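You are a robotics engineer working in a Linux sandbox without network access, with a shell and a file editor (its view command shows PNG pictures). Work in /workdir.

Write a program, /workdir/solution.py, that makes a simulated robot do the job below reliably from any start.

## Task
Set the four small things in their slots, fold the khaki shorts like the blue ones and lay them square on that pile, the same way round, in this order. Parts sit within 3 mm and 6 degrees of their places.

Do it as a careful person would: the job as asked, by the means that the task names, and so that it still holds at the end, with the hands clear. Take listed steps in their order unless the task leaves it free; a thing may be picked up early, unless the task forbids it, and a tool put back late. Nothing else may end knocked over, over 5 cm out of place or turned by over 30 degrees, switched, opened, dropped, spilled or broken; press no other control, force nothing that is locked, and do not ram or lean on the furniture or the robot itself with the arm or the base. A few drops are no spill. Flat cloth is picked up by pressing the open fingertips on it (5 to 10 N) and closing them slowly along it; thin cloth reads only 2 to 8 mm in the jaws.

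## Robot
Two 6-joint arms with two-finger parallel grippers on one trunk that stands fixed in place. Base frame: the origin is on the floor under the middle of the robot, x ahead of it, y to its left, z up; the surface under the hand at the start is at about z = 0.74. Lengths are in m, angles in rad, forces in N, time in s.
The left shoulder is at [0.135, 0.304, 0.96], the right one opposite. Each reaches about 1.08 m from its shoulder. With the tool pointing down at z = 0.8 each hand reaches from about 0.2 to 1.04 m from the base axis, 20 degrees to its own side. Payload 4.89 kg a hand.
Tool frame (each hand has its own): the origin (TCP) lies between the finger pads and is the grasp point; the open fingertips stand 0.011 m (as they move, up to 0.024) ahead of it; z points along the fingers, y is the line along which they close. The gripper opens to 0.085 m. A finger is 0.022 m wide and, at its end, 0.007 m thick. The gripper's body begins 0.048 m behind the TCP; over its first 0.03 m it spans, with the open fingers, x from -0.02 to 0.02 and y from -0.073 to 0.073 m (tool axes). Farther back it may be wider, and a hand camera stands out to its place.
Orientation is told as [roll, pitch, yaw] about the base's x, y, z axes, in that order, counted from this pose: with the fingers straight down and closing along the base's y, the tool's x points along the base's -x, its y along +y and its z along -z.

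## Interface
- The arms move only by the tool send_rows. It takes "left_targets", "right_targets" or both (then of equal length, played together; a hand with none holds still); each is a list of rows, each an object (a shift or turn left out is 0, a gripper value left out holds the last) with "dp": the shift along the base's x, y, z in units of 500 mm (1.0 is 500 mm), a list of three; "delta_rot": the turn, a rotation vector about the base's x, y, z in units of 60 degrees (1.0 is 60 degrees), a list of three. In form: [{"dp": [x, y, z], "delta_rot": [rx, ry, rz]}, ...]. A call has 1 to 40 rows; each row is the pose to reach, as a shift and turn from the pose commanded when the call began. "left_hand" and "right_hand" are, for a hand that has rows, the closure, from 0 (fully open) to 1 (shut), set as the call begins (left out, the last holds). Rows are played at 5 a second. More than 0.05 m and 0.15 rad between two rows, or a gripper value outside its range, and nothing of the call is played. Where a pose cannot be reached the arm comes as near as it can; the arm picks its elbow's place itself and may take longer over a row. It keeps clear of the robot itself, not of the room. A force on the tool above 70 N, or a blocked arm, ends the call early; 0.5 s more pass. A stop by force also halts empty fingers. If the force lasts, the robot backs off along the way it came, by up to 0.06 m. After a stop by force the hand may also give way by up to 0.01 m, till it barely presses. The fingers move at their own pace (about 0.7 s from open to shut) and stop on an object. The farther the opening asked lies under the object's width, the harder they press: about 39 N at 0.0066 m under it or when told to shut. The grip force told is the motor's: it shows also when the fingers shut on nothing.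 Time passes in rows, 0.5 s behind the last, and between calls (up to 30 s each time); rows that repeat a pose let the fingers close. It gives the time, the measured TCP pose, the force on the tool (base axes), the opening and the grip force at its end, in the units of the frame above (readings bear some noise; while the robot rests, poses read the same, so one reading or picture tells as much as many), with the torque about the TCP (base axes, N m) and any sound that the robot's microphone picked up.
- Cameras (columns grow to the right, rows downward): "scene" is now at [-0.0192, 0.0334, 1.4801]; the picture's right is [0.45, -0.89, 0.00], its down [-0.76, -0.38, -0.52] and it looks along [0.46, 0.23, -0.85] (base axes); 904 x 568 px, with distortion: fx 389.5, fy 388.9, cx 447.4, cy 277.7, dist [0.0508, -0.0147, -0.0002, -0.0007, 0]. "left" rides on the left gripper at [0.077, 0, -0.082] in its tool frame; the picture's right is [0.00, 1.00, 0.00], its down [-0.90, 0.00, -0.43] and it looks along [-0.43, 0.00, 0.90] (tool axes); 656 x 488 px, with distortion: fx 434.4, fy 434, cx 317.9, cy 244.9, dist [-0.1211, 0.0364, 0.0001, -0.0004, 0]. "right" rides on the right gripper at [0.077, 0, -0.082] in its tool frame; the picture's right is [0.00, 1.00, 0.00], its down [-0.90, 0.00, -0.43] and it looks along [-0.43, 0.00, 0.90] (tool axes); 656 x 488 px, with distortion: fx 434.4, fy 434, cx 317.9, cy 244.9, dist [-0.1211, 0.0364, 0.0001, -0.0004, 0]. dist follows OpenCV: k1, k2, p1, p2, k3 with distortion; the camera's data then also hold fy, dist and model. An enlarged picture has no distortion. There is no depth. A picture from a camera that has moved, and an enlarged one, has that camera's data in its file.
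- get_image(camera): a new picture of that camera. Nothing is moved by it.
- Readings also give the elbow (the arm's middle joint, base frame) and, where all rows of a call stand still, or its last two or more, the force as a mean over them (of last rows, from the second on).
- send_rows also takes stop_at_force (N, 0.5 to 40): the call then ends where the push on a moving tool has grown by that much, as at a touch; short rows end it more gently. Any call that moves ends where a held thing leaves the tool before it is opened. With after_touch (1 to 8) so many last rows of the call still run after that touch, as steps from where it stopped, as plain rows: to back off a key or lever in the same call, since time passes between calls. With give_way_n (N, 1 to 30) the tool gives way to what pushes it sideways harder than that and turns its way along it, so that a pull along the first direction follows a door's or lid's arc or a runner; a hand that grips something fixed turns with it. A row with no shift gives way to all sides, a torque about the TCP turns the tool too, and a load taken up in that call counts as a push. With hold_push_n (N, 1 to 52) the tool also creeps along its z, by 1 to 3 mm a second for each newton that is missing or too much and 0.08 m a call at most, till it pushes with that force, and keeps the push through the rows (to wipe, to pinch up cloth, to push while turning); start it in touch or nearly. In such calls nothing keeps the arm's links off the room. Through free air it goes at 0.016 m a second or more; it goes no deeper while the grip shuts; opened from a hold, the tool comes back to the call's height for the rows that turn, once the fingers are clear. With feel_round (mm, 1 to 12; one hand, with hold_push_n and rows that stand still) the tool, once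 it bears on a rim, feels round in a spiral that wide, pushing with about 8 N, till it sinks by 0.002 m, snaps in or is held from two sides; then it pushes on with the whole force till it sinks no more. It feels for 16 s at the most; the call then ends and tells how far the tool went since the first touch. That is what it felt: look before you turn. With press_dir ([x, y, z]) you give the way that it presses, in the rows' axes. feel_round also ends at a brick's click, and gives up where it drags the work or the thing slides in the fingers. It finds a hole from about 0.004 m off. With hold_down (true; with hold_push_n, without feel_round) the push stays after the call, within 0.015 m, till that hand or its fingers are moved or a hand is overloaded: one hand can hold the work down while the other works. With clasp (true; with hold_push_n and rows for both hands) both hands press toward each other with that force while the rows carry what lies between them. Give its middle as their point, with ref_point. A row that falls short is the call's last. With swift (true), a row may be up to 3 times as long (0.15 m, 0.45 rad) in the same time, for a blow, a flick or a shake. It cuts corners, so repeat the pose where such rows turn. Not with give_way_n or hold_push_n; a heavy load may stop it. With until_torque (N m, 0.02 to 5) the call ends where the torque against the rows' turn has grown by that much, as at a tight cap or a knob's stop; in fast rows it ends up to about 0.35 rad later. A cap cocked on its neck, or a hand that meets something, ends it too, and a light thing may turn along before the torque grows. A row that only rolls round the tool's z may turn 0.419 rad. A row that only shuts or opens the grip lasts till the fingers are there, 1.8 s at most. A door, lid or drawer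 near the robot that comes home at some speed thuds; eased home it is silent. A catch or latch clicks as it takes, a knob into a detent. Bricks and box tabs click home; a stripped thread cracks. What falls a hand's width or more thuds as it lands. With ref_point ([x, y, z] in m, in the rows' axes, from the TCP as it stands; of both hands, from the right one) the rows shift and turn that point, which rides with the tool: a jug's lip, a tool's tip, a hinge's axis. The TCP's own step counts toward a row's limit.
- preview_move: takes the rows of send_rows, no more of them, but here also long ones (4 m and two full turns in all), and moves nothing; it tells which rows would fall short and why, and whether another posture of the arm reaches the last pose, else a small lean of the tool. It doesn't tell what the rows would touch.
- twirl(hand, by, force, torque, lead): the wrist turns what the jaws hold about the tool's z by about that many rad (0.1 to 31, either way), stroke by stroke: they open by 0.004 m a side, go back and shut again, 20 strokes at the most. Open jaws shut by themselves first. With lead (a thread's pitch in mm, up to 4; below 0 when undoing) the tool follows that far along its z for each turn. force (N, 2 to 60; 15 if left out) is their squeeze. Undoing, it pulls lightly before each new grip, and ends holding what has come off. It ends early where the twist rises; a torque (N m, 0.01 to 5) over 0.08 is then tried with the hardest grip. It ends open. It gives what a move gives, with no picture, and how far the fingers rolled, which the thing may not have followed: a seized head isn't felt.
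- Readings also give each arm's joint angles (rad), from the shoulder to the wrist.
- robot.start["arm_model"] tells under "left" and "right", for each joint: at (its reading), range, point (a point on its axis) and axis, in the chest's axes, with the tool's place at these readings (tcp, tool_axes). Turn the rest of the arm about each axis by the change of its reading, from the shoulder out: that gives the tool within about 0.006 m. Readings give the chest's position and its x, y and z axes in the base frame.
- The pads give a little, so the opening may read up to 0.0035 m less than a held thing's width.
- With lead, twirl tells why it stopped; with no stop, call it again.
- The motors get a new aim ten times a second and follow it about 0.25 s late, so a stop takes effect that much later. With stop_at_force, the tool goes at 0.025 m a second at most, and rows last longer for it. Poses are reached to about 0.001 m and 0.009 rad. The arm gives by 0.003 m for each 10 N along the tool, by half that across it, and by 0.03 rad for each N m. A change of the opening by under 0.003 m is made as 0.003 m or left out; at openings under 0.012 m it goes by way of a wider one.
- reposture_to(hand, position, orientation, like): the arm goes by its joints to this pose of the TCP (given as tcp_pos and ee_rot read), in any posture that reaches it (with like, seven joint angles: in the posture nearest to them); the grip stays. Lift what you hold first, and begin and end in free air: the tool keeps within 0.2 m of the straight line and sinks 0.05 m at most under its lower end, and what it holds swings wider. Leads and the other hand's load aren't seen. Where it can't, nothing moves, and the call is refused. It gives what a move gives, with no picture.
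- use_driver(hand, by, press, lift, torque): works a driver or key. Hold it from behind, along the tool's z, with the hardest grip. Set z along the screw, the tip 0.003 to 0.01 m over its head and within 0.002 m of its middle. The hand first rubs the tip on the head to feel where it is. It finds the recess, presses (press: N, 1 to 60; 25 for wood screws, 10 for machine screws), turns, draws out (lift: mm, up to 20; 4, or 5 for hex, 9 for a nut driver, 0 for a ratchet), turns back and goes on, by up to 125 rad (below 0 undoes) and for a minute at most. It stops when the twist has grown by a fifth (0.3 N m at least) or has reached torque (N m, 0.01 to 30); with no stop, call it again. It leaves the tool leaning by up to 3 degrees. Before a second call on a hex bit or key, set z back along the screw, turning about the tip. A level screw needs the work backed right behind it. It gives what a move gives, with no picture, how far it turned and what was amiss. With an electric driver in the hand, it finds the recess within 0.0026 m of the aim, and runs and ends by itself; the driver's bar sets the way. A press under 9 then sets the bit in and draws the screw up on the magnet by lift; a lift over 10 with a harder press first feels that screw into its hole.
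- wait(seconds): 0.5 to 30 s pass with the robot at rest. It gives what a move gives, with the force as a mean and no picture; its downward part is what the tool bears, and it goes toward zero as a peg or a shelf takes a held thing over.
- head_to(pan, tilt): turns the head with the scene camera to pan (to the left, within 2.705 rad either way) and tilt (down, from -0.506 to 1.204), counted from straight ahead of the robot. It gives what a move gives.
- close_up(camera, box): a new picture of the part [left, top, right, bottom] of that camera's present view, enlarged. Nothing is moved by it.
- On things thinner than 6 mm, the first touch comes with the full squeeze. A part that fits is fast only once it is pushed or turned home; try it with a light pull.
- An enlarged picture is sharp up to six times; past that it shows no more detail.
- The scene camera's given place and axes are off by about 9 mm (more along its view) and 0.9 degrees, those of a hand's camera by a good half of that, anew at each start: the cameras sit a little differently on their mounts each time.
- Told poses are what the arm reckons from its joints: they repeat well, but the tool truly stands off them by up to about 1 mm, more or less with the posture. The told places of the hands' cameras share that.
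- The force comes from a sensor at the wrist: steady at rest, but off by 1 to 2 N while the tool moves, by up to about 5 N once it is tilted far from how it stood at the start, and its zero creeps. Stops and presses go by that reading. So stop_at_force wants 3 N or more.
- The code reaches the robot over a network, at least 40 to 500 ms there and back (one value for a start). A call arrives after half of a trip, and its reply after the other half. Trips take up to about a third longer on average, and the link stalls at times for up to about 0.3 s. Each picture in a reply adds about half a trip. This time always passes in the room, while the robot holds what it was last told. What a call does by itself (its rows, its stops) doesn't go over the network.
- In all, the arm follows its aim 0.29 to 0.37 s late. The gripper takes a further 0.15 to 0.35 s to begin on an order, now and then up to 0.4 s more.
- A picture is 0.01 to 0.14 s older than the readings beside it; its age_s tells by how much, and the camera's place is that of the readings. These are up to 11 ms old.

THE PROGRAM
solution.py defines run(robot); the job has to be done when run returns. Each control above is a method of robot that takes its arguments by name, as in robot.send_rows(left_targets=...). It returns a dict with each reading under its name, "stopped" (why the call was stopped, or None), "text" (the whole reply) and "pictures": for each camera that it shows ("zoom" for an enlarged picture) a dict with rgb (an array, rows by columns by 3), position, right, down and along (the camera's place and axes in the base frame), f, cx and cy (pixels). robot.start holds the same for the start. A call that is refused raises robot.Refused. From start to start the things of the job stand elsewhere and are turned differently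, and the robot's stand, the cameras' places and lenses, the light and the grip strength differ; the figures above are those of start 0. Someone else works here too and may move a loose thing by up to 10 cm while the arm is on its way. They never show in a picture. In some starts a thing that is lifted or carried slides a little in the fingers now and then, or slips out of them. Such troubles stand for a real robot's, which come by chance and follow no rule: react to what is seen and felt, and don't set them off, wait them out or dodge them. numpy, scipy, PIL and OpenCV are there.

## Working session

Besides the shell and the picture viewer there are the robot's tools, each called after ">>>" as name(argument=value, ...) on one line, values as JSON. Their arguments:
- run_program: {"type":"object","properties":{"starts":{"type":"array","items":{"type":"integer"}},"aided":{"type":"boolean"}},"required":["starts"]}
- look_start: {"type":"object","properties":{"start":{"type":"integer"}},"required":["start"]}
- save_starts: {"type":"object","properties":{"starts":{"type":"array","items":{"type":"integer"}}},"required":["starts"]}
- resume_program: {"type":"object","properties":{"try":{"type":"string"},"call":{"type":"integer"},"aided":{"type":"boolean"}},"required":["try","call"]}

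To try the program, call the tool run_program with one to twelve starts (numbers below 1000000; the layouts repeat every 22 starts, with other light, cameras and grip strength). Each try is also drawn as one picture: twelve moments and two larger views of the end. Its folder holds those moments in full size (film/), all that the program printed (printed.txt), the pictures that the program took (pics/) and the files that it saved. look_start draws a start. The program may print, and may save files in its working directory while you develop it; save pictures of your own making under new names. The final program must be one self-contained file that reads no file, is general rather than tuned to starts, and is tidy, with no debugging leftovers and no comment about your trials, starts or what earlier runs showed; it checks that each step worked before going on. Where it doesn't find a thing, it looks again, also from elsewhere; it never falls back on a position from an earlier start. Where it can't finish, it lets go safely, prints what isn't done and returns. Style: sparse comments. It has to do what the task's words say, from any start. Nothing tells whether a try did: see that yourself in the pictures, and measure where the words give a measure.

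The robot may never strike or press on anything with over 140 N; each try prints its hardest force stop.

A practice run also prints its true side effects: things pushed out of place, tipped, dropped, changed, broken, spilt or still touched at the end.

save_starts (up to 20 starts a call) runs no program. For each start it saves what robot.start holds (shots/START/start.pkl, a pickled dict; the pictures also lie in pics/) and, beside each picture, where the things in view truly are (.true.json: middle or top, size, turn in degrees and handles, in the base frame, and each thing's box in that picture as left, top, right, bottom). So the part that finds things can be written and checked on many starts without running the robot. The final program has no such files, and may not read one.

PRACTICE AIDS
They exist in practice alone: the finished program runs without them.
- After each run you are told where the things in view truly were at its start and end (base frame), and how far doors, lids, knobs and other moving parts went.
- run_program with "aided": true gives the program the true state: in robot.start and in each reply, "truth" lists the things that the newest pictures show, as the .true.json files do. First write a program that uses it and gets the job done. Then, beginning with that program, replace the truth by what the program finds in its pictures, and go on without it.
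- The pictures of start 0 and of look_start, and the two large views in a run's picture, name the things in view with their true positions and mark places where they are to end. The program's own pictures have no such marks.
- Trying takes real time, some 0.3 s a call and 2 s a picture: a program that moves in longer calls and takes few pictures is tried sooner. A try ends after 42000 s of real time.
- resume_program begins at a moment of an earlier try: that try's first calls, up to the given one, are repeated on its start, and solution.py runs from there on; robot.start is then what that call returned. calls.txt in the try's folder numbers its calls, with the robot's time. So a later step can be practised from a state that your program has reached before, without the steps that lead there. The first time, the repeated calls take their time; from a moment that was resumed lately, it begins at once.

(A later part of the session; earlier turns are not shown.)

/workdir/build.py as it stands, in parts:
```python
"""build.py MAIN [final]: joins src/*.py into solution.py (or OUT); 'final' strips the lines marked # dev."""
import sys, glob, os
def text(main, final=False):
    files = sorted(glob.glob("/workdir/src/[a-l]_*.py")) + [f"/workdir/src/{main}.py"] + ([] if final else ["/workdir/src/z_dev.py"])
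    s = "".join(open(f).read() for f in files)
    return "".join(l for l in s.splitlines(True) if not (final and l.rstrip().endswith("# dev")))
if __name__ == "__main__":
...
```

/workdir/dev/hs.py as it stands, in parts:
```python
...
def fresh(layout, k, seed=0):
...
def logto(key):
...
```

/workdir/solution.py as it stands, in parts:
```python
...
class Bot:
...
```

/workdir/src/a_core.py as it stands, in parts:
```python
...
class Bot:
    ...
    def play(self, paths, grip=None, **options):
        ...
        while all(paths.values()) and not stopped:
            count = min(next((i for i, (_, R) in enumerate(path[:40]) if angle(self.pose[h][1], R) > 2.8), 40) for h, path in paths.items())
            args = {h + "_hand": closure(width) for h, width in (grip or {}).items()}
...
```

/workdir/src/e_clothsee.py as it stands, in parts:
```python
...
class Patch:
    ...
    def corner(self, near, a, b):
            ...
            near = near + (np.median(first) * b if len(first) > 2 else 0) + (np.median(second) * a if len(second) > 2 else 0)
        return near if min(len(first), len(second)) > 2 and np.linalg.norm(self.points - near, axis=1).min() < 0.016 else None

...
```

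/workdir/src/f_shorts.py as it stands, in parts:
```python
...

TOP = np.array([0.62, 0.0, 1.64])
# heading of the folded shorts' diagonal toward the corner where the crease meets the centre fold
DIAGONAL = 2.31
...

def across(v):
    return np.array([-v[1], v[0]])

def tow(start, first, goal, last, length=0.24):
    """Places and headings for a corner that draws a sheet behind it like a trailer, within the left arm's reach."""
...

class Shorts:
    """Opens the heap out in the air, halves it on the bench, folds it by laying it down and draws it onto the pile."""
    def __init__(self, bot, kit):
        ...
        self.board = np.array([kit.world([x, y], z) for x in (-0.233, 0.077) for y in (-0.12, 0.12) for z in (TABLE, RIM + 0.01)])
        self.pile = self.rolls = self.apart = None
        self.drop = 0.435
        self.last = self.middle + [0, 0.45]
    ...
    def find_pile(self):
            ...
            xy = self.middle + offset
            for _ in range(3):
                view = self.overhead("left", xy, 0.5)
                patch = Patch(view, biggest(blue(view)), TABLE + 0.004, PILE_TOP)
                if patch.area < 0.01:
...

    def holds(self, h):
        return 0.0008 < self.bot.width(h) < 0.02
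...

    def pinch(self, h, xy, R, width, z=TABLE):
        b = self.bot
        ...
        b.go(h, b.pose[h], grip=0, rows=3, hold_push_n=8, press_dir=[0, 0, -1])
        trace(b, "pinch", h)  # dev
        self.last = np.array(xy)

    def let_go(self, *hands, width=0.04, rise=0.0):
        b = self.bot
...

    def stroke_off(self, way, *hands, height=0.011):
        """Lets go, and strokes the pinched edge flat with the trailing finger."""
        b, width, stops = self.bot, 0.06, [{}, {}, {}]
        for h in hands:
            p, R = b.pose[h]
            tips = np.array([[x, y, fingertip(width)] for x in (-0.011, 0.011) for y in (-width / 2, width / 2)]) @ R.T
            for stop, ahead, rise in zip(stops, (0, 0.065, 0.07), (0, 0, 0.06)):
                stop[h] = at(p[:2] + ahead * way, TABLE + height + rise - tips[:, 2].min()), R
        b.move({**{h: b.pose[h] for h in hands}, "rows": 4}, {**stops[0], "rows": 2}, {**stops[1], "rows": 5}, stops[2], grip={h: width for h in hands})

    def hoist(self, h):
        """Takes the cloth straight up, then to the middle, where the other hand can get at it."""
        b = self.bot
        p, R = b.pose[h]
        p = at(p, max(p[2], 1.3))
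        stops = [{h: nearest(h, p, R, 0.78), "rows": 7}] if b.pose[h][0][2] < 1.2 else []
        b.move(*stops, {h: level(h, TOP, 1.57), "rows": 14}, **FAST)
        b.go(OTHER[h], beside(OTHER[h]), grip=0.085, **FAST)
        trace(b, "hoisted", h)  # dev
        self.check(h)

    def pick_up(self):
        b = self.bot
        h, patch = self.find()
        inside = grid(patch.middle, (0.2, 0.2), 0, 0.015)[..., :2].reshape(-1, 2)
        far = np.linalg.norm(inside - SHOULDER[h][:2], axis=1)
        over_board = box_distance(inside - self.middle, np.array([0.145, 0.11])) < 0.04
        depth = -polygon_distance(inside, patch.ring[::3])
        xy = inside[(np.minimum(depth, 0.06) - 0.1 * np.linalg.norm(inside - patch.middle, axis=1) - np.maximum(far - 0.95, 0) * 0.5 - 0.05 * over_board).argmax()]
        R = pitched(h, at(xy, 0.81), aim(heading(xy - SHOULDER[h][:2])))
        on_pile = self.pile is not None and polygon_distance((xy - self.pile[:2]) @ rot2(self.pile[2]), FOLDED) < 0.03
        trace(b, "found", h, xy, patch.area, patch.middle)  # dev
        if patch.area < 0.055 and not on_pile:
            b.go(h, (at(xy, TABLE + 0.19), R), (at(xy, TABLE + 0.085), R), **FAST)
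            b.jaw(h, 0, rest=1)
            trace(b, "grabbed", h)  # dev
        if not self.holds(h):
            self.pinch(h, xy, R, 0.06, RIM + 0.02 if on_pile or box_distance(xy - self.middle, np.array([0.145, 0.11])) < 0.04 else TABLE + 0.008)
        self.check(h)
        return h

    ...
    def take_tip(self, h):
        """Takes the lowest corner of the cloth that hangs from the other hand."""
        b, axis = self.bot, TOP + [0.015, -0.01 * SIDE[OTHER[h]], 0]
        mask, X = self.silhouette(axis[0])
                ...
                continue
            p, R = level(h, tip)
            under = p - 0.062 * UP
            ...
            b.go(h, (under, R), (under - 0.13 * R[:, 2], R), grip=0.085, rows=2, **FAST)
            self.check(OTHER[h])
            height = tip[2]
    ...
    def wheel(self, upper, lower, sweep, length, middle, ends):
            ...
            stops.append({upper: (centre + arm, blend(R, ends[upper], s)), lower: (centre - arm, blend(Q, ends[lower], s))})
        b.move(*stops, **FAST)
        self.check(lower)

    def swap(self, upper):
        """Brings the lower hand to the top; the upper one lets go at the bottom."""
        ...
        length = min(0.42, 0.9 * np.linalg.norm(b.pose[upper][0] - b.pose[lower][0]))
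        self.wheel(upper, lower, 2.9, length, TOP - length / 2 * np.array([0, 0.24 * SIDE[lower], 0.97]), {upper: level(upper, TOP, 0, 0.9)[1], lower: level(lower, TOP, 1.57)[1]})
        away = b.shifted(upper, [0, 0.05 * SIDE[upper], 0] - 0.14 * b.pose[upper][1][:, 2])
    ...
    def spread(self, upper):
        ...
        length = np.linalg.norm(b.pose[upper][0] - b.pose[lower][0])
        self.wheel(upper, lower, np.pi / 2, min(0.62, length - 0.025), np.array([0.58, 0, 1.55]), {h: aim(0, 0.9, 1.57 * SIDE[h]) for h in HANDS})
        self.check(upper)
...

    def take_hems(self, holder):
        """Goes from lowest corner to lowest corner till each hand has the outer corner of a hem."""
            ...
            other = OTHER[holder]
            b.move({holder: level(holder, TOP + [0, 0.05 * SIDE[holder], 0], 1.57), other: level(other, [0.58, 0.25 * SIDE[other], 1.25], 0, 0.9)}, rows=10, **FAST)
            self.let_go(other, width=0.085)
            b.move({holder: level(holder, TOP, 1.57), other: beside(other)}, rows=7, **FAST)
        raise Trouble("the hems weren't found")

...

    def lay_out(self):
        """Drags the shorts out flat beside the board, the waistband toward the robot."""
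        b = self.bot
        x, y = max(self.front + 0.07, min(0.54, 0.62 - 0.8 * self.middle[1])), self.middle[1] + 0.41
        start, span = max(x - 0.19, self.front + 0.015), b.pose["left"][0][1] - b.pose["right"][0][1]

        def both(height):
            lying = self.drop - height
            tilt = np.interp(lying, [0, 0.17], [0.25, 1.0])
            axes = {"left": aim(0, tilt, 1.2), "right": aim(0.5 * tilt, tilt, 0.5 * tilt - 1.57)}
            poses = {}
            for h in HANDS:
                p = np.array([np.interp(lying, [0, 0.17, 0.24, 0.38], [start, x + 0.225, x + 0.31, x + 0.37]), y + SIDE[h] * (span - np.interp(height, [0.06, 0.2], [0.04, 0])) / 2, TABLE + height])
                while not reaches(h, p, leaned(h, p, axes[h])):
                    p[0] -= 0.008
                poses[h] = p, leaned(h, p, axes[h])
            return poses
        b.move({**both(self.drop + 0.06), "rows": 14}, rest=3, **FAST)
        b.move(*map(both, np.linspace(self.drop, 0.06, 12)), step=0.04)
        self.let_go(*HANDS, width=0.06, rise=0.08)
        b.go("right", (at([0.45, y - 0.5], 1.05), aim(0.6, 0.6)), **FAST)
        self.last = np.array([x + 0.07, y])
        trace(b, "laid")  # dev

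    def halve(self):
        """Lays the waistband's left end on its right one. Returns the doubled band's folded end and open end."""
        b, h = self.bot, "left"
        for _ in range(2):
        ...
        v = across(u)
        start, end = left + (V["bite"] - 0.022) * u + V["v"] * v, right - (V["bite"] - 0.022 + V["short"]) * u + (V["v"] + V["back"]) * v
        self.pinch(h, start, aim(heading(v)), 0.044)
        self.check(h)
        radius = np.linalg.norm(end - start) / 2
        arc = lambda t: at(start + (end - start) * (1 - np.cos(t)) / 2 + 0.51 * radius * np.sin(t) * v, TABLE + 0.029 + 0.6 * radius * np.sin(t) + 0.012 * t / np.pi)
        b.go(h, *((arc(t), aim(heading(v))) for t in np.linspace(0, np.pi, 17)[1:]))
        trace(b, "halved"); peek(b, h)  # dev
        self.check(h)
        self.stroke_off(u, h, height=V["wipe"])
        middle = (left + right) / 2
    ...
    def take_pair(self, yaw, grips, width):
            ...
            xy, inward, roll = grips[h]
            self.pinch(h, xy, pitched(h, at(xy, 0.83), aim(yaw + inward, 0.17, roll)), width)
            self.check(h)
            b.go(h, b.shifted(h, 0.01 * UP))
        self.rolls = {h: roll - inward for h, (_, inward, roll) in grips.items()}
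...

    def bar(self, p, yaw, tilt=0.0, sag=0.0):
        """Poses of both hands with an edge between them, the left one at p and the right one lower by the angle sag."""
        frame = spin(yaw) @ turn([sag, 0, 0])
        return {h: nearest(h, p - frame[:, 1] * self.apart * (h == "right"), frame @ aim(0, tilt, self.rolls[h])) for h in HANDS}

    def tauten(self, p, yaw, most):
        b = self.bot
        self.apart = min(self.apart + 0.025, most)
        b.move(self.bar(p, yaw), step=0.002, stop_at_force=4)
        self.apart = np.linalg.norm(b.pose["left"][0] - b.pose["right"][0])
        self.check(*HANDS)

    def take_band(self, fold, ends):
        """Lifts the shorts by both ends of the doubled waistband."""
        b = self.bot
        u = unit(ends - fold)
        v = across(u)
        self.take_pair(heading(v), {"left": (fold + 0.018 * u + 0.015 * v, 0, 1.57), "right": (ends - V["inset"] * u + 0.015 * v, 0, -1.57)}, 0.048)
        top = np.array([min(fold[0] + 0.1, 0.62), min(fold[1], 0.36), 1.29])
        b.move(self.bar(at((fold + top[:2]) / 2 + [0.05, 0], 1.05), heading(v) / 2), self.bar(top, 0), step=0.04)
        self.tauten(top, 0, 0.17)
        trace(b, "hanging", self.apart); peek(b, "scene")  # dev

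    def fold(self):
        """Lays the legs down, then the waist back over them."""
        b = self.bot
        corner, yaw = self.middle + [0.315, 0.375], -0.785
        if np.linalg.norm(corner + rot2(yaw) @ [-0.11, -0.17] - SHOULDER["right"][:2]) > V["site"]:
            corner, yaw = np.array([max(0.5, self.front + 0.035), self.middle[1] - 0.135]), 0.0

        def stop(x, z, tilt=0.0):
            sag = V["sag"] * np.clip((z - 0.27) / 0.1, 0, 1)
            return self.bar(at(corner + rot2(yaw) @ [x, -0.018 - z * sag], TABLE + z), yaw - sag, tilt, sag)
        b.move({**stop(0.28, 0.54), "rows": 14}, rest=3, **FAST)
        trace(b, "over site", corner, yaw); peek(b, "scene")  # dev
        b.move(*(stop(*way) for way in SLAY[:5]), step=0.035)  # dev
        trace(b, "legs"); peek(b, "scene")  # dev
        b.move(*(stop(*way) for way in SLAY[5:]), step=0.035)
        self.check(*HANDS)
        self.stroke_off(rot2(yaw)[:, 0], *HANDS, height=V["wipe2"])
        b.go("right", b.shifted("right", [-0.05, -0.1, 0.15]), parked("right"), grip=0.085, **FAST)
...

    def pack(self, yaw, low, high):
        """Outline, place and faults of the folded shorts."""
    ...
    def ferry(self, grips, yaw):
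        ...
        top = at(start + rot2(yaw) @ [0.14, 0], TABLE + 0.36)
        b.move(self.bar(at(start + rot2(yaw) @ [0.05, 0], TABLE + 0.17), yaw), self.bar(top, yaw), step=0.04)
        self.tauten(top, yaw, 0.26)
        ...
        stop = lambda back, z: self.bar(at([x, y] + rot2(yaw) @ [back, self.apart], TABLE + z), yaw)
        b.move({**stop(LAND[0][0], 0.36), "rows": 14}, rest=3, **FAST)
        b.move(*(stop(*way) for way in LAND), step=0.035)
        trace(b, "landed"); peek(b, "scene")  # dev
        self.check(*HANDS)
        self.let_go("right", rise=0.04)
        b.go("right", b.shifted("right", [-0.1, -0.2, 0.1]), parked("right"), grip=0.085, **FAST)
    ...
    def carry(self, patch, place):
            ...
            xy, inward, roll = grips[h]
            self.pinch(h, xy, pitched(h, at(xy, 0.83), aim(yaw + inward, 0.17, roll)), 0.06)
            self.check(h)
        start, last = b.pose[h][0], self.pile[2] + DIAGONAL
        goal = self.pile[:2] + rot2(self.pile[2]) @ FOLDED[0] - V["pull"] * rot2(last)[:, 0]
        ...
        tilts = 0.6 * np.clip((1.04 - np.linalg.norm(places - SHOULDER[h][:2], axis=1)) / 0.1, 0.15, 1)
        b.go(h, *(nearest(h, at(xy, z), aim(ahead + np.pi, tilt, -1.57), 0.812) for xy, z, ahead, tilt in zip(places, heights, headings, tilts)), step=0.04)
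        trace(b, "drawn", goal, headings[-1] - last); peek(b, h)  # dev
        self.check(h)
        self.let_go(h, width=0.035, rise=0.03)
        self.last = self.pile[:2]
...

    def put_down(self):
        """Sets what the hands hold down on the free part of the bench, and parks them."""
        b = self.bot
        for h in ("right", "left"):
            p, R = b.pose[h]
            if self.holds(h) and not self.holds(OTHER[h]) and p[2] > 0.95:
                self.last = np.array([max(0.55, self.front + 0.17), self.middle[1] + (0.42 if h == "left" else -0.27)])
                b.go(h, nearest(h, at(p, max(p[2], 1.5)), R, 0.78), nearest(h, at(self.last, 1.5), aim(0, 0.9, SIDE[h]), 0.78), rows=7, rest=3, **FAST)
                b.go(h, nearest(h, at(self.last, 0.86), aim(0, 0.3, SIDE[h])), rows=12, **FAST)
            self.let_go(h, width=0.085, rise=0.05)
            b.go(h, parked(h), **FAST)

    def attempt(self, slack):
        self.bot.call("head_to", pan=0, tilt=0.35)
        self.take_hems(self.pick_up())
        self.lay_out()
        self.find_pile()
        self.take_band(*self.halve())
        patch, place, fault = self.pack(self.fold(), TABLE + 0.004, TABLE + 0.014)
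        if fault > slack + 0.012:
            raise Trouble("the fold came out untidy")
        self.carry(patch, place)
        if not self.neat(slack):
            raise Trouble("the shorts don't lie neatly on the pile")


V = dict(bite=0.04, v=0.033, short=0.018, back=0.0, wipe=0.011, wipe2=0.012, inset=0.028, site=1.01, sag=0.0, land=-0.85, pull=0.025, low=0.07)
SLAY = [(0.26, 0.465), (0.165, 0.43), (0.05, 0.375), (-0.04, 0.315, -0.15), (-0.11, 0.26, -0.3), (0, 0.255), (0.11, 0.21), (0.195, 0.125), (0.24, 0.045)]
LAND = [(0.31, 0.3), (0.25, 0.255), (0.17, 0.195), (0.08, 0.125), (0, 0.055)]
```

```bash
cd /workdir && cp src/f_shorts.py /tmp/f_shorts_pre8.py && python3 - <<'E'
p="src/f_shorts.py"; s=open(p).read()
def sub(a,b,new):
    global s
    i=s.index(a); j=s.index(b,i) if b else len(s)
    s=s[:i]+new+s[j:]
s=s.replace("TOP = np.array([0.62, 0.0, 1.64])\n","")
sub("def tow(","class Shorts",'''def tow(start, first, goal, last):
    """A way, within the left arm's reach, for a corner that draws a sheet behind it like a trailer, and the sheet's headings.

    It has to suit a limp sheet and a stiff one alike, so it turns early and ends nearly straight."""
    def way(p):
        courses, step = np.interp(np.linspace(0, 1, 24), np.linspace(0, 1, 7), p[1:]), p[0] / 24
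        headings = [np.full(2, first)]
        for course in courses:
            hitch = course - headings[-1]
            headings.append(headings[-1] + step * np.sin(hitch) / np.interp(abs(hitch), [0.1, 0.5], [1, V["limp"]]) / V["lengths"])
        return start + step * np.cumsum(np.c_[np.cos(courses), np.sin(courses)], 0), np.array(headings[1:]), courses

    def misfit(p):
        places, headings, courses = way(p)
        beyond = np.linalg.norm(places - SHOULDER["left"][:2], axis=1) - 1.068
        return np.r_[1000 * (places[-1] - goal), 50 * (headings[-1] - last), np.linspace(0.6, 1.5, 24) * (courses - headings.mean(1)), 0.5 * np.diff(p[1:]), 300 * np.maximum(beyond, 0)]
    places, headings, _ = way(least_squares(misfit, np.r_[np.linalg.norm(goal - start), np.full(7, heading(goal - start))], max_nfev=30).x)
    return np.vstack([start, places]), np.r_[first, headings.mean(1)]


''')
s=s.replace("        self.pile = self.rolls = self.apart = None\n","        self.top = np.array([np.clip(self.front + 0.07, 0.62, 0.73), 0, 1.64])\n        self.pile = self.rolls = self.apart = None\n")
sub("    def holds(self, h):","    def pinch(",'''    def holds(self, h, least=0.0008):
        return least < self.bot.width(h) < 0.02

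    def check(self, *hands):
        if not all(map(self.holds, hands)):
            raise Trouble("the cloth isn't in the fingers")

    def bring(self, *stops, **options):
        """A move of hands that hold the cloth."""
        stopped = self.bot.move(*stops, **options)
        if stopped:
            raise Trouble(stopped)
        self.check(*stops[0].keys() - {"rows"})

''')
s=s.replace('''        trace(b, "pinch", h)  # dev
        self.last = np.array(xy)
''','''        trace(b, "pinch", h)  # dev
        self.last = np.array(xy)
        self.check(h)
''')
sub("    def stroke_off(","    def pick_up(",'''    def stroke_off(self, way, *hands, height=0.011):
        """Lets go, and strokes the pinched edge flat with the trailing finger."""
        b, width, stops = self.bot, 0.06, [{}, {}, {}]
        for h in hands:
            p, R = b.pose[h]
            end, R = nearest(h, at(p[:2] + V["stroke"] * way, TABLE + 0.06), R)
            tips = np.array([[x, y, fingertip(width)] for x in (-0.011, 0.011) for y in (-width / 2, width / 2)]) @ R.T
            z = TABLE + height - tips[:, 2].min()
            for stop, q in zip(stops, (at(p, z), at(end, z), at(end, z + 0.06))):
                stop[h] = q, R
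        b.move({**{h: b.pose[h] for h in hands}, "rows": 4}, {**stops[0], "rows": 2}, {**stops[1], "rows": 5}, stops[2], grip={h: width for h in hands})

    def hoist(self, h):
        """Takes the cloth straight up, then to the middle, where the other hand can get at it."""
        b = self.bot
        p, R = b.pose[h]
        stops = [{h: nearest(h, at([max(p[0], self.front + 0.08), p[1]], 1.3), R, 0.78), "rows": 7}] if p[2] < 1.2 else []
        self.bring(*stops, {h: level(h, self.top, 1.57), "rows": 14}, **FAST)
        b.go(OTHER[h], beside(OTHER[h]), grip=0.085, **FAST)
        trace(b, "hoisted", h)  # dev

    def withdraw(self, h):
        if np.linalg.norm(self.bot.pose[h][0] - parked(h)[0]) > 0.01:
            self.let_go(h, width=0.085, rise=0.05)
            self.bot.go(h, parked(h), **FAST)

    def regain(self):
        """Returns a hand that has the cloth, with the other one free."""
        holder = next(filter(self.holds, HANDS), None)
        for h in HANDS:
            if h != holder:
                self.withdraw(h)
        return holder or self.pick_up()

''')
s=s.replace('''RIM + 0.02 if on_pile or box_distance(xy - self.middle, np.array([0.145, 0.11])) < 0.04 else TABLE + 0.008)
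        self.check(h)
''','''RIM + 0.02 if on_pile or box_distance(xy - self.middle, np.array([0.145, 0.11])) < 0.04 else TABLE + 0.008)
''')
s=s.replace("b, axis = self.bot, TOP + [","b, axis = self.bot, self.top + [")
sub("            p, R = level(h, tip)","            self.check(OTHER[h])",'''            for tilt in (1.57, 1.43, 1.3):
                R, under = level(h, tip, 0, tilt)[1], tip - 0.062 * UP
                way = [(under - 0.11 * R[:, 2], R), (under, R), (tip, R)]
                if "short" not in b.preview(h, *way):
                    break
            b.move({h: way[0]}, {h: way[1]}, {h: way[2], "rows": 3}, **FAST)
            b.jaw(h, 0, rest=1)
            trace(b, "took", h, tilt); peek(b, h)  # dev
            if self.holds(h, 0.0014):
                return
            b.move({h: way[2], "rows": 2}, {h: way[1]}, {h: way[0]}, grip={h: 0.085}, rows=2, **FAST)
''')
s=s.replace('''        b.move(*stops, **FAST)
        self.check(lower)

    def swap''','''        self.bring(*stops, **FAST)

    def swap''')
s=s.replace("self.wheel(upper, lower, 2.9, length, TOP - length / 2 * np.array([0, 0.24 * SIDE[lower], 0.97]), {upper: level(upper, TOP, 0, 0.9)[1], lower: level(lower, TOP, 1.57)[1]})",
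 "middle = self.top - length / 2 * np.array([0, 0.24 * SIDE[lower], 0.97])\n        self.wheel(upper, lower, 2.9, length, middle, {upper: level(upper, middle, 0, 0.9)[1], lower: level(lower, middle, 1.57)[1]})")
sub("        self.wheel(upper, lower, np.pi / 2","    def take_hems",'''        middle = self.top - [0.04, 0, 0.09]
        self.wheel(upper, lower, np.pi / 2, min(0.62, length - 0.025), middle, {h: aim(0, 0.9, 1.57 * SIDE[h]) for h in HANDS})
        mask, X = self.silhouette(middle[0])
        if mask.sum() < 100:
            raise Trouble("no cloth hangs from the hands")
        P = X[mask]
        bottom = P[P[:, 2] < P[:, 2].min() + 0.07]
        side, drop = bottom[:, 1].mean(), middle[2] - bottom[:, 2].mean() + 0.03
        trace(b, "spread", length, np.ptp(bottom[:, 1]), side, drop)  # dev
        if np.ptp(bottom[:, 1]) > 0.27 and abs(side) < 0.075 and drop > 0.36:
            self.drop = np.clip(drop, 0.41, 0.46)
            return None
        return "right" if side > 0 else "left"

''')
s=s.replace("b.move({holder: level(holder, TOP + [0, 0.05 * SIDE[holder], 0], 1.57), other: level(other, [0.58, 0.25 * SIDE[other], 1.25], 0, 0.9)}, rows=10, **FAST)",
 "b.move({holder: level(holder, self.top + [0, 0.05 * SIDE[holder], 0], 1.57), other: level(other, self.top + [-0.04, 0.25 * SIDE[other], -0.39], 0, 0.9)}, rows=10, **FAST)")
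s=s.replace("b.move({holder: level(holder, TOP, 1.57), other: beside(other)}, rows=7, **FAST)\n","b.move({holder: level(holder, self.top, 1.57), other: beside(other)}, rows=7, **FAST)\n            self.check(holder)\n")
sub("    def lay_out(","    def halve(",'''    def lay_out(self):
        """Drags the shorts out flat beside the board, the waistband toward the robot and within the right arm's reach."""
        b = self.bot
        x = max(self.front + 0.06, min(0.54, 0.62 - 0.8 * self.middle[1]))
        y = np.clip(np.sqrt(max(0, 0.915 ** 2 - (x - 0.055) ** 2)) - 0.236, self.middle[1] + 0.34, self.middle[1] + 0.41)
        start, span = max(x - 0.19, self.front + 0.015, 0.325), b.pose["left"][0][1] - b.pose["right"][0][1]

        def both(height):
            lying = self.drop - height
            tilt = np.interp(lying, [0, 0.17], [0.25 * (start > 0.38), 1.0])
            axes = {"left": aim(0, tilt, 1.2), "right": aim(0.5 * tilt, tilt, 0.5 * tilt - 1.57)}
            middle = np.array([np.interp(lying, [0, 0.17, 0.24, 0.38], [start, x + 0.225, x + 0.31, x + 0.37]), np.interp(lying, [0.17, 0.33], [y, self.middle[1] + 0.41]), TABLE + height])
            poses = {}
            for h in HANDS:
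                p = middle + [0, SIDE[h] * (span - np.interp(height, [0.06, 0.2], [0.04, 0])) / 2, 0]
                while posture(h, p, leaned(h, p, axes[h]))[0] > 0.803 and p[0] > 0.3:
                    p[0] -= 0.008
                poses[h] = p, leaned(h, p, axes[h])
            return poses
        self.bring({**both(self.drop + 0.06), "rows": 14}, rest=3, **FAST)
        self.last = np.array([x + 0.07, y])
        b.move(*map(both, np.linspace(self.drop, 0.06, 12)), step=0.04)
        self.let_go(*HANDS, width=0.06, rise=0.08)
        b.go("right", (at([0.45, y - 0.5], 1.05), aim(0.6, 0.6)), **FAST)
        trace(b, "laid", x, y)  # dev

''')
s=s.replace('''        start, end = left + (V["bite"] - 0.022) * u + V["v"] * v, right - (V["bite"] - 0.022 + V["short"]) * u + (V["v"] + V["back"]) * v
        self.pinch(h, start, aim(heading(v)), 0.044)
        self.check(h)
''','''        start, end = left + 0.033 * v, right - V["short"] * u + (0.033 + V["back"]) * v
        self.pinch(h, start, aim(heading(v)), 0.044)
''')
s=s.replace('''        b.go(h, *((arc(t), aim(heading(v))) for t in np.linspace(0, np.pi, 17)[1:]))
        trace(b, "halved"); peek(b, h)  # dev
        self.check(h)
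''','''        self.bring(*({h: (arc(t), aim(heading(v)))} for t in np.linspace(0, np.pi, 17)[1:]))
        trace(b, "halved"); peek(b, h)  # dev
''')
s=s.replace('''aim(yaw + inward, 0.17, roll)), width)
            self.check(h)
''','''aim(yaw + inward, 0.17, roll)), width)
''')
sub("    def bar(","    def pack(",'''    def bar(self, p, yaw, tilt=0.0, sag=0.0):
        """Poses of both hands with an edge between them, the left one at p and the right one lower by the angle sag."""
        frame = spin(yaw) @ turn([sag, 0, 0])
        poses = {h: (p - frame[:, 1] * self.apart * (h == "right"), frame @ aim(0, tilt, self.rolls[h])) for h in HANDS}
        inward = max((nearest(h, q, R)[0] - q for h, (q, R) in poses.items()), key=np.linalg.norm)
        return {h: (q + inward, leaned(h, q + inward, R)) for h, (q, R) in poses.items()}

    def tauten(self, p, yaw, most):
        b = self.bot
        self.apart = min(self.apart + 0.025, most)
        b.move(self.bar(p, yaw), step=0.002, stop_at_force=4)
        self.apart = np.linalg.norm(b.pose["left"][0] - b.pose["right"][0]) - V["slack"]
        self.check(*HANDS)

    def take_band(self, fold, ends):
        """Lifts the shorts by both ends of the doubled waistband."""
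        b = self.bot
        u = unit(ends - fold)
        v = across(u)
        self.take_pair(heading(v), {"left": (fold + 0.018 * u + V["edge"] * v, 0, 1.57), "right": (ends - V["inset"] * u + V["edge"] * v, 0, -1.57)}, 0.048)
        top = np.array([max(self.front + 0.05, min(fold[0] + 0.1, 0.62)), min(fold[1], 0.36), 1.29])
        self.bring(self.bar(at((fold + top[:2]) / 2 + [0.05, 0], 1.05), heading(v) / 2), self.bar(top, 0), step=0.04)
        self.tauten(top, 0, 0.17)
        trace(b, "hanging", self.apart); peek(b, "scene")  # dev

    def fold(self):
        """Lays the legs down, then the waist back over them. Hanging, the flared legs swing toward the centre fold."""
        b = self.bot
        corner, yaw = self.middle + [0.315, 0.375], -0.785
        if np.linalg.norm(corner + rot2(yaw) @ [-0.11, -0.17] - SHOULDER["right"][:2]) > V["site"]:
            corner, yaw = np.array([max(0.5, self.front + 0.035), self.middle[1] - 0.145]), 0.0

        def stop(x, z, tilt=0.0):
            share = np.clip((z - 0.27) / 0.1, 0, 1)
            return self.bar(at(corner + rot2(yaw) @ [x, -0.018 - z * V["skew"] * share], TABLE + z), yaw - V["skew"] * share, tilt, V["sag"] * share)
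        self.bring({**stop(0.33, 0.55), "rows": 14}, rest=3, **FAST)
        trace(b, "over site", corner, yaw); peek(b, "scene")  # dev
        first = (b.pose["left"][0][:2] - corner) @ rot2(yaw)[:, 0]
        self.bring(*(stop(*way) for way in [*np.linspace((first, 0.55), (0.05, 0.375), 5)[1:], (-0.04, 0.315, -0.15), (-0.11, 0.26, -0.3)]), step=0.035)
        trace(b, "legs", first); peek(b, "scene")  # dev
        self.last = corner + rot2(yaw) @ [0.136, -0.15]
        self.bring(*(stop(*way) for way in ((0, 0.255), (0.11, 0.21), (0.195, 0.125), (V["end"], 0.045))), step=0.035)
        self.stroke_off(rot2(yaw)[:, 0], *HANDS, height=V["wipe2"])
        b.go("right", b.shifted("right", [-0.05, -0.1, 0.15]), parked("right"), grip=0.085, **FAST)
        return yaw

''')
s=s.replace("b.move(self.bar(at(start + rot2(yaw) @ [0.05, 0], TABLE + 0.17), yaw), self.bar(top, yaw), step=0.04)","self.bring(self.bar(at(start + rot2(yaw) @ [0.05, 0], TABLE + 0.17), yaw), self.bar(top, yaw), step=0.04)")
s=s.replace('''        b.move({**stop(LAND[0][0], 0.36), "rows": 14}, rest=3, **FAST)
        b.move(*(stop(*way) for way in LAND), step=0.035)
        trace(b, "landed"); peek(b, "scene")  # dev
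        self.check(*HANDS)
''','''        self.bring({**stop(0.31, 0.36), "rows": 14}, rest=3, **FAST)
        self.bring(*(stop(*way) for way in ((0.31, 0.3), (0.25, 0.255), (0.17, 0.195), (0.08, 0.125), (0, 0.055))), step=0.035)
        trace(b, "landed"); peek(b, "scene")  # dev
''')
s=s.replace('''aim(yaw + inward, 0.17, roll)), 0.06)
            self.check(h)
''','''aim(yaw + inward, 0.17, roll)), 0.06)
''')
sub("        b.go(h, *(nearest(h, at(xy, z), aim(ahead","        self.let_go(h, width=0.035",'''        stops = [{h: nearest(h, at(xy, z), aim(ahead + np.pi, tilt, -1.57), 0.812)} for xy, z, ahead, tilt in zip(places, heights, headings, tilts)]
        stops = watch(self, stops, headings)  # dev
        self.bring(*stops, step=0.04)
        trace(b, "drawn", goal, headings[-1] - last); peek(b, h)  # dev
''')
sub("    def put_down(",None,'''    def put_down(self):
        """Sets what the hands hold down on the free part of the bench, and parks them."""
        b = self.bot
        for h in ("right", "left"):
            p, R = b.pose[h]
            if self.holds(h) and not self.holds(OTHER[h]) and p[2] > 0.95:
                self.withdraw(OTHER[h])
                self.last = np.array([max(0.55, self.front + 0.17), self.middle[1] + (0.42 if h == "left" else -0.27)])
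                b.go(h, nearest(h, at(p, max(p[2], 1.5)), R, 0.78), nearest(h, at(self.last, 1.5), aim(0, 0.9, SIDE[h]), 0.78), rows=7, rest=3, **FAST)
                b.go(h, nearest(h, at(self.last, 0.86), aim(0, 0.3, SIDE[h])), rows=12, **FAST)
            self.withdraw(h)

    def attempt(self, slack):
        self.bot.call("head_to", pan=0, tilt=0.35)
        self.take_hems(self.regain())
        self.lay_out()
        self.take_band(*self.halve())
        yaw = self.fold()
        self.find_pile()
        patch, place, fault = self.pack(yaw, TABLE + 0.004, TABLE + 0.014)
        if fault > slack + V["lenient"]:
            raise Trouble("the fold came out untidy")
        self.carry(patch, place)
        if not self.neat(slack):
            raise Trouble("the shorts don't lie neatly on the pile")


V = dict(short=0.02, back=-0.014, wipe=0.013, wipe2=0.015, stroke=0.06, inset=0.028, edge=0.018, slack=0.002, site=1.01, sag=0.2, skew=0.2, end=0.24, land=-0.85, pull=0.012, low=0.07,
         limp=0.5, lengths=np.array([0.22, 0.32]), lenient=0.012)
''')
open(p,"w").write(s)
p="src/e_clothsee.py"; s=open(p).read()
s=s.replace("np.linalg.norm(self.points - near, axis=1).min() < 0.016","np.linalg.norm(self.points - near, axis=1).min() < 0.025"); open(p,"w").write(s)
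E
cat >> src/z_dev.py <<'E'
def watch(sh, stops, headings):
    if not PEEK[0]: return stops
    b = sh.bot; p = at(sh.pile[:2] + [0, -0.15], 0.77); R = aim(heading(p - [0.5, 0.2, 0]), 1.35)
    b.go("right", nearest("right", np.array([max(0.55, sh.middle[0] - 0.1), sh.middle[1] + 0.03, 1.2]), R), **FAST)
    for i, j in ((0, 9), (9, 15), (15, 20)):
        sh.bring(*stops[i:j], step=0.04); trace(b, "towing", headings[j - 1]); peek(b, "right")
    return stops[20:]
E
grep -n "TOP\b" src/f_shorts.py | grep -v PILE_TOP; cat dev/s1.py dev/s11.py | head -70
```

```text
from hs import *
def f(job):
    lay,k=job; key=f"{lay}_{k}"; logto(key); sh=fresh(lay,k,lay); s=sh.bot.robot; ims=[]
    ot=sol.trace
    def tr(b,*a):
        ot(b,*a)
        if a[0] in ("hoisted","took","spread","swapped"): ims.append(side(s,f"{key} {a[0]} {s.t:.0f}",size=200))
    sol.trace=tr
    try:
        sh.take_hems(held(sh,"right" if lay in HEAPR else "left")); save(sh,"hems",key); r="ok"
    except Trouble as e: r=str(e)
    sol.trace=ot
    print(key,r,round(s.t),len(s.short),s.short[:5],flush=True)
    return (ims[:7]+[ims[0]*0]*8)[:7]+ims[-1:]
if __name__=="__main__": par(f,eval(sys.argv[1]),8)
from hs import *
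def f(job):
    layout,k=job; logto(f"att{layout}")
    sh=fresh(layout,k); s=sh.bot.robot; ims=[]
    try:
        sh.find_pile(); print("pile",sh.pile,s.pile)
        h=sh.pick_up(); sh.hoist(h); sh.take_tip(OTHER[h]); ims.append(side(s,"tip"))
        sh.put_down(); ims.append(top(s,"down",span=1.2))
        h=sh.pick_up(); sh.hoist(h); ims.append(side(s,"again")); r="ok"
    except Trouble as e: r=str(e)
    except Exception: r=traceback.format_exc()
    print(layout,r,s.t,s.short[:3])
    return (ims+[np.zeros((260,260,3),np.uint8)]*3)[:3]
if __name__=="__main__": par(f,[(7,1),(12,1)],6)
```

```bash
cd /workdir/dev && time python3 w3.py "[15,12,4,5,6,14]" "[dict()]" "[1,3,0]"
```

```text
multiprocessing.pool.RemoteTraceback: 
"""
Traceback (most recent call last):
  File "/workdir/dev/w3.py", line 6, in f
    sh=fresh(layout,k); s=sh.bot.robot; bx,by=s.board; yaw=-.85; y=by+.3
  File "/workdir/dev/hs.py", line 18, in fresh
    b.move({h: parked(h) for h in HANDS}, grip={h: 0.085 for h in HANDS}, **FAST)
    ~~~~~~^^^^^^^^^^^^^^^^^^^^^^^^^^^^^^^^^^^^^^^^^^^^^^^^^^^^^^^^^^^^^^^^^^^^^^^
  File "/workdir/dev/sol.py", line 171, in move
    return self.play({h: path[1:] + path[-1:] * rest for h, path in paths.items()}, grip, **options)
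           ~~~~~~~~~^^^^^^^^^^^^^^^^^^^^^^^^^^^^^^^^^^^^^^^^^^^^^^^^^^^^^^^^^^^^^^^^^^^^^^^^^^^^^^^^
  File "/workdir/dev/sol.py", line 198, in play
    self.pose.update({h: path[count - 1] for h, path in paths.items()} if arrived else got)
                         ~~~~^^^^^^^^^^^
IndexError: list index out of range
"""

The above exception was the direct cause of the following exception:

Traceback (most recent call last):
  File "/workdir/dev/w3.py", line 12, in <module>
    if __name__=="__main__": par(f,[(L,k,v) for v in eval(sys.argv[2]) for k in eval(sys.argv[3]) for L in eval(sys.argv[1])],6)
                             ~~~^^^^^^^^^^^^^^^^^^^^^^^^^^^^^^^^^^^^^^^^^^^^^^^^^^^^^^^^^^^^^^^^^^^^^^^^^^^^^^^^^^^^^^^^^^^^^^^^
  File "/workdir/dev/xs.py", line 30, in par
    with Pool(2) as p: R = p.map(f, jobs, 1)
                           ~~~~~^^^^^^^^^^^^
IndexError: list index out of range

real	0m1.221s
user	0m1.750s
sys	0m0.075s
```

```bash
cd /workdir && sed -i 's/if angle(self.pose\[h\]\[1\], R) > 2.8), 40) for h, path in paths.items())/if angle(self.pose[h][1], R) > 2.8), min(len(path), 40)) for h, path in paths.items())/' src/a_core.py && cd dev && time python3 w3.py "[15,12,4,5,6,14]" "[dict()]" "[1,3,0]" 2>&1 | tail -20
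```

```text
12 1 {} rms18 max71 y1 o-17,42 t0.825
15 1 {} rms17 max56 y5 o-10,56 t0.810
5 1 {} rms17 max62 y2 o-12,26 t0.807
4 1 {} rms19 max44 y6 o-3,59 t0.821
6 1 {} rms13 max63 y-3 o-26,16 t0.806
14 1 {} rms13 max63 y1 o-19,26 t0.808
15 3 {} rms38 max157 y10 o-25,65 t0.825
12 3 {} rms29 max71 y-8 o-33,32 t0.822
5 3 {} rms18 max62 y6 o-15,33 t0.822
4 3 {} rms35 max87 y-5 o-27,39 t0.819
6 3 {} rms17 max73 y2 o-20,23 t0.812
14 3 {} rms16 max73 y6 o-17,37 t0.813
12 0 {} rms26 max79 y0 o-20,34 t0.821
15 0 {} rms32 max72 y-1 o-15,38 t0.823
5 0 {} rms16 max44 y0 o-16,20 t0.811
4 0 {} rms35 max85 y2 o-16,50 t0.823
6 0 {} rms20 max53 y-5 o-28,11 t0.816
14 0 {} rms18 max49 y1 o-18,25 t0.814
real	3m18.578s
user	6m25.298s
sys	0m0.355s
```

View /workdir/pics/m.png

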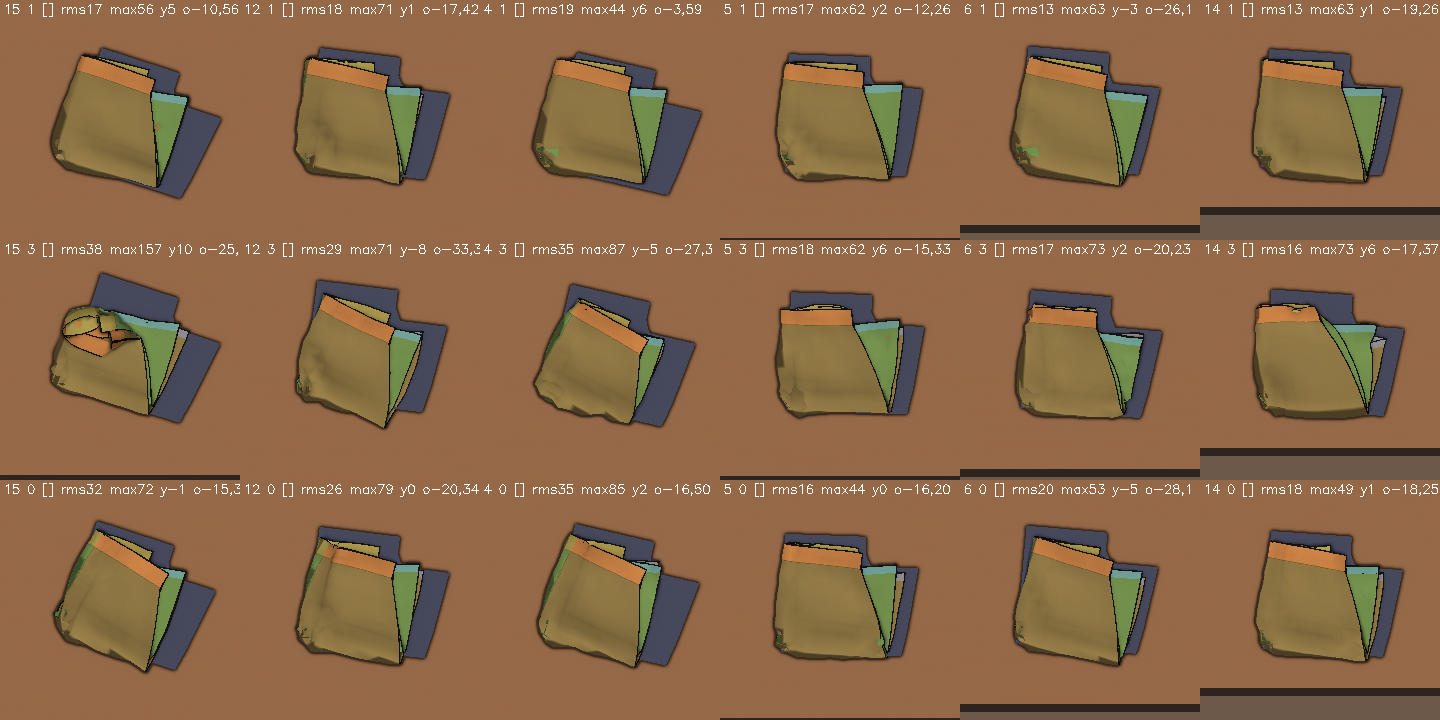

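```bash
cd /workdir && python3 - <<'E'
p="src/f_shorts.py"; s=open(p).read()
i=s.index("        start, last = b.pose[h][0], self.pile[2] + DIAGONAL"); j=s.index("        stops = watch(")
s=s[:i]+'''        start, last = b.pose[h][0] + 0.024 * b.pose[h][1][:, 2], self.pile[2] + DIAGONAL
        goal = self.pile[:2] + rot2(self.pile[2]) @ FOLDED[0] - V["pull"] * rot2(last)[:, 0]
        places, headings = tow(start[:2], yaw + DIAGONAL, goal, last)
        heights = np.interp(np.linspace(0, 1, len(places)), [0, 0.15, 0.7, 1], [start[2], PILE_TOP + V["low"], PILE_TOP + V["low"], PILE_TOP + 0.02])
        tilts = 0.6 * np.clip((1.05 - np.linalg.norm(places - SHOULDER[h][:2], axis=1)) / 0.1, 0.15, 1)
        stops = [{h: tip_at(h, at(xy, z), aim(ahead + np.pi, tilt, -1.57))} for xy, z, ahead, tilt in zip(places, heights, headings, tilts)][1:]
'''+s[j:]
s=s.replace('axis=1) - 1.068','axis=1) - 1.08').replace("pull=0.012, low=0.07","pull=0.03, low=0.05")
s=s.replace('''def across(v):''','''def tip_at(h, p, R):
    """A pose that puts the shut fingers' tips at a point, leaned as far as the arm needs."""
    for _ in range(3):
        Q = leaned(h, p - 0.024 * (R if _ == 0 else Q)[:, 2], R)
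    return nearest(h, p - 0.024 * Q[:, 2], R, 0.812)


def across(v):''')
s=s.replace('''    for _ in range(3):
        Q = leaned(h, p - 0.024 * (R if _ == 0 else Q)[:, 2], R)
    return nearest(h, p - 0.024 * Q[:, 2], R, 0.812)''','''    return nearest(h, p - 0.024 * leaned(h, p, R)[:, 2], R, 0.812)''')
open(p,"w").write(s)
E
cat > dev/s12.py <<'E'
"""whole attempt on the surrogate. s12.py "[(layout,par,var)]" """
from hs import *
def f(job):
    layout,k,var=job; tag=f"{layout}_{k}"+"".join(f"_{a}{b}" for a,b in var.items()); logto("all"+tag)
    sh=fresh(layout,k,layout); s=sh.bot.robot; ims=[]; V0=dict(sol.V); sol.V.update(var); sol.V["lenient"]=1; ot=sol.trace
    def tr(b,*a):
        ot(b,*a); P={h:s.H[h].p for h in HANDS}
        if a[0]=="laid": save(sh,"laid",f"{layout}_{k}")
        if a[0] in ("waistband","doubled","pack"):
            s.H["left"].p=np.array([0,2,1.]); ims.append(top(s,f"{tag} "+(txt(score(s))[:24] if a[0] in ("pack",) else ""),size=240,span=.8 if a[0] in("waistband","doubled") else .5)); s.H["left"].p=P["left"]
        if a[0] in ("over site",): ims.append(side(s,f"{a[0]} {s.t:.0f}",size=240,span=.7,az=np.pi+a[2]))
    sol.trace=tr
    try:
        held(sh,"right" if layout in HEAPR else "left"); sh.attempt(.03); r="ok"
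    except Trouble as e: r=str(e)
    except Exception: r=traceback.format_exc()
    sol.trace=ot; sol.V.update(V0)
    print(tag,r,txt(score(s)),round(s.t),len(s.short),s.short[:3],flush=True)
    return (ims[:6]+[np.zeros((240,240,3),np.uint8)]*6)[:6]
if __name__=="__main__": par(f,eval(sys.argv[1]),6)
E
cd dev && time python3 s12.py "[(12,1,{}),(14,1,{}),(4,2,{}),(0,2,{})]" 2>&1 | tail -20
```

```text
12_1 the waistband isn't folded in half rms132 max371 y179 o-52,-565 t0.827 68 0 []
14_1 the shorts don't lie neatly on the pile rms48 max156 y-12 o-30,-15 t0.848 161 0 []
4_2 the shorts don't lie neatly on the pile rms44 max97 y0 o-6,-16 t0.814 159 0 []
0_2 ok rms21 max50 y-7 o-15,7 t0.806 182 0 []
real	5m21.504s
user	8m43.637s
sys	0m0.275s
```

View /workdir/pics/m.png

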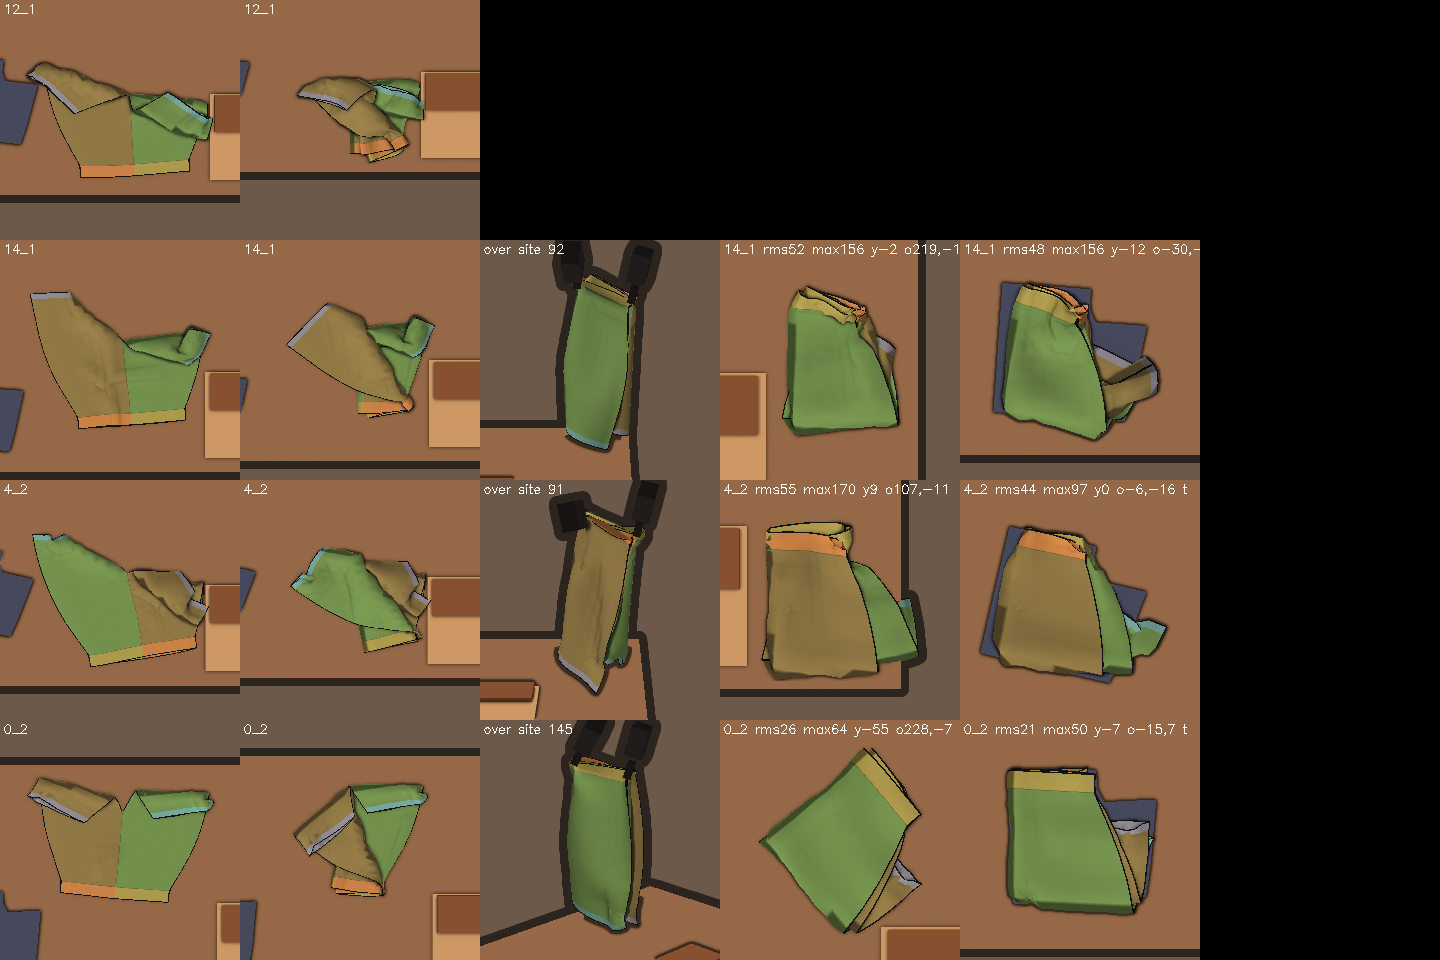

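```bash
cd /workdir && cat > src/m_ghost.py <<'E'


class FakePatch:
    def __init__(s, sh):
        s.sh = sh; s.area = 0.07; s.whole = True; s.middle = sh.last
    def waistband(s, yaw):
        x, y = s.sh.last - [0.07, 0]
        return np.array([x + 0.005, y + 0.195]), np.array([x + 0.015, y - 0.175]), 0.003
    def corner(s, near, a, b):
        return near + [-0.012, -0.025]
    def fit(s, yaws):
        s.points = s.middle + FOLDED @ rot2(yaws[0]).T
        return np.array([*s.middle, yaws[0]]), 0.003
    def local(s, place):
        return FOLDED


def run(robot):
    global hanging_tip
    dev_open(); PEEK[0] = False; rng = np.random.default_rng(dev_start())
    try:
        b = Bot(robot); kit = Kit(b)
        kit.survey(); trace(b, "done", kit.done)
        sh = Shorts(b, kit)
        for _ in range(3):
            try:
                h = sh.regain(); sh.hoist(h)
                b.go(OTHER[h], parked(OTHER[h]), **FAST)
                away = np.array([0.05, 0.95 * SIDE[h], 1.2])
                b.go(h, (np.array([0.45, 0.6 * SIDE[h], 1.4]), aim(0.4 * SIDE[h], 0.7, SIDE[h])), (away, aim(1.5 * SIDE[h], 0.3)), (at(away, 0.7), aim(1.5 * SIDE[h], 0.3)), **FAST)
                b.jaw(h, 0.085); b.go(h, (away, aim(1.5 * SIDE[h], 0.3)), parked(h), **FAST); break
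            except Trouble as e:
                trace(b, "TROUBLE", e)
        trace(b, "thrown")
        n = [0, 0]
        def sil(x):
            b.look("scene")
            X = np.stack(np.meshgrid(x, np.arange(-0.4, 0.401, 0.005), np.arange(0.85, 1.5, 0.005), indexing="ij"), -1)[0]
            if sh.holds("left") and sh.holds("right"):
                n[1] += 1
                return (X[..., 2] > 1.14) & (abs(X[..., 1]) < (0.1 if n[1] == 1 and dev_start() % 2 else 0.19)), X
            n[0] += 1
            return (X[..., 2] > (1.2 if n[0] == 1 else 0.96)) & (abs(X[..., 1]) < 0.05), X
        sh.silhouette = sil
        hanging_tip = lambda groups, axis, height, bite: at(axis[:2] + rng.uniform(-1, 1, 2) * [0.04, 0.085], height + 0.025)
        sh.holds = lambda h, least=0: b.width(h) < 0.02
        sh.cloth = lambda *a: FakePatch(sh)
        try:
            sh.attempt(0.03); trace(b, "NEAT")
        except Trouble as e:
            trace(b, "TROUBLE", e); LOG[0].write(traceback.format_exc())
        sh.put_down(); trace(b, "end")
    except Exception:
        LOG[0].write(traceback.format_exc()); print(traceback.format_exc()[-120:])
E
python3 build.py m_ghost && python3 -c "import ast;ast.parse(open('solution.py').read())"
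```

```text
(no output)
```

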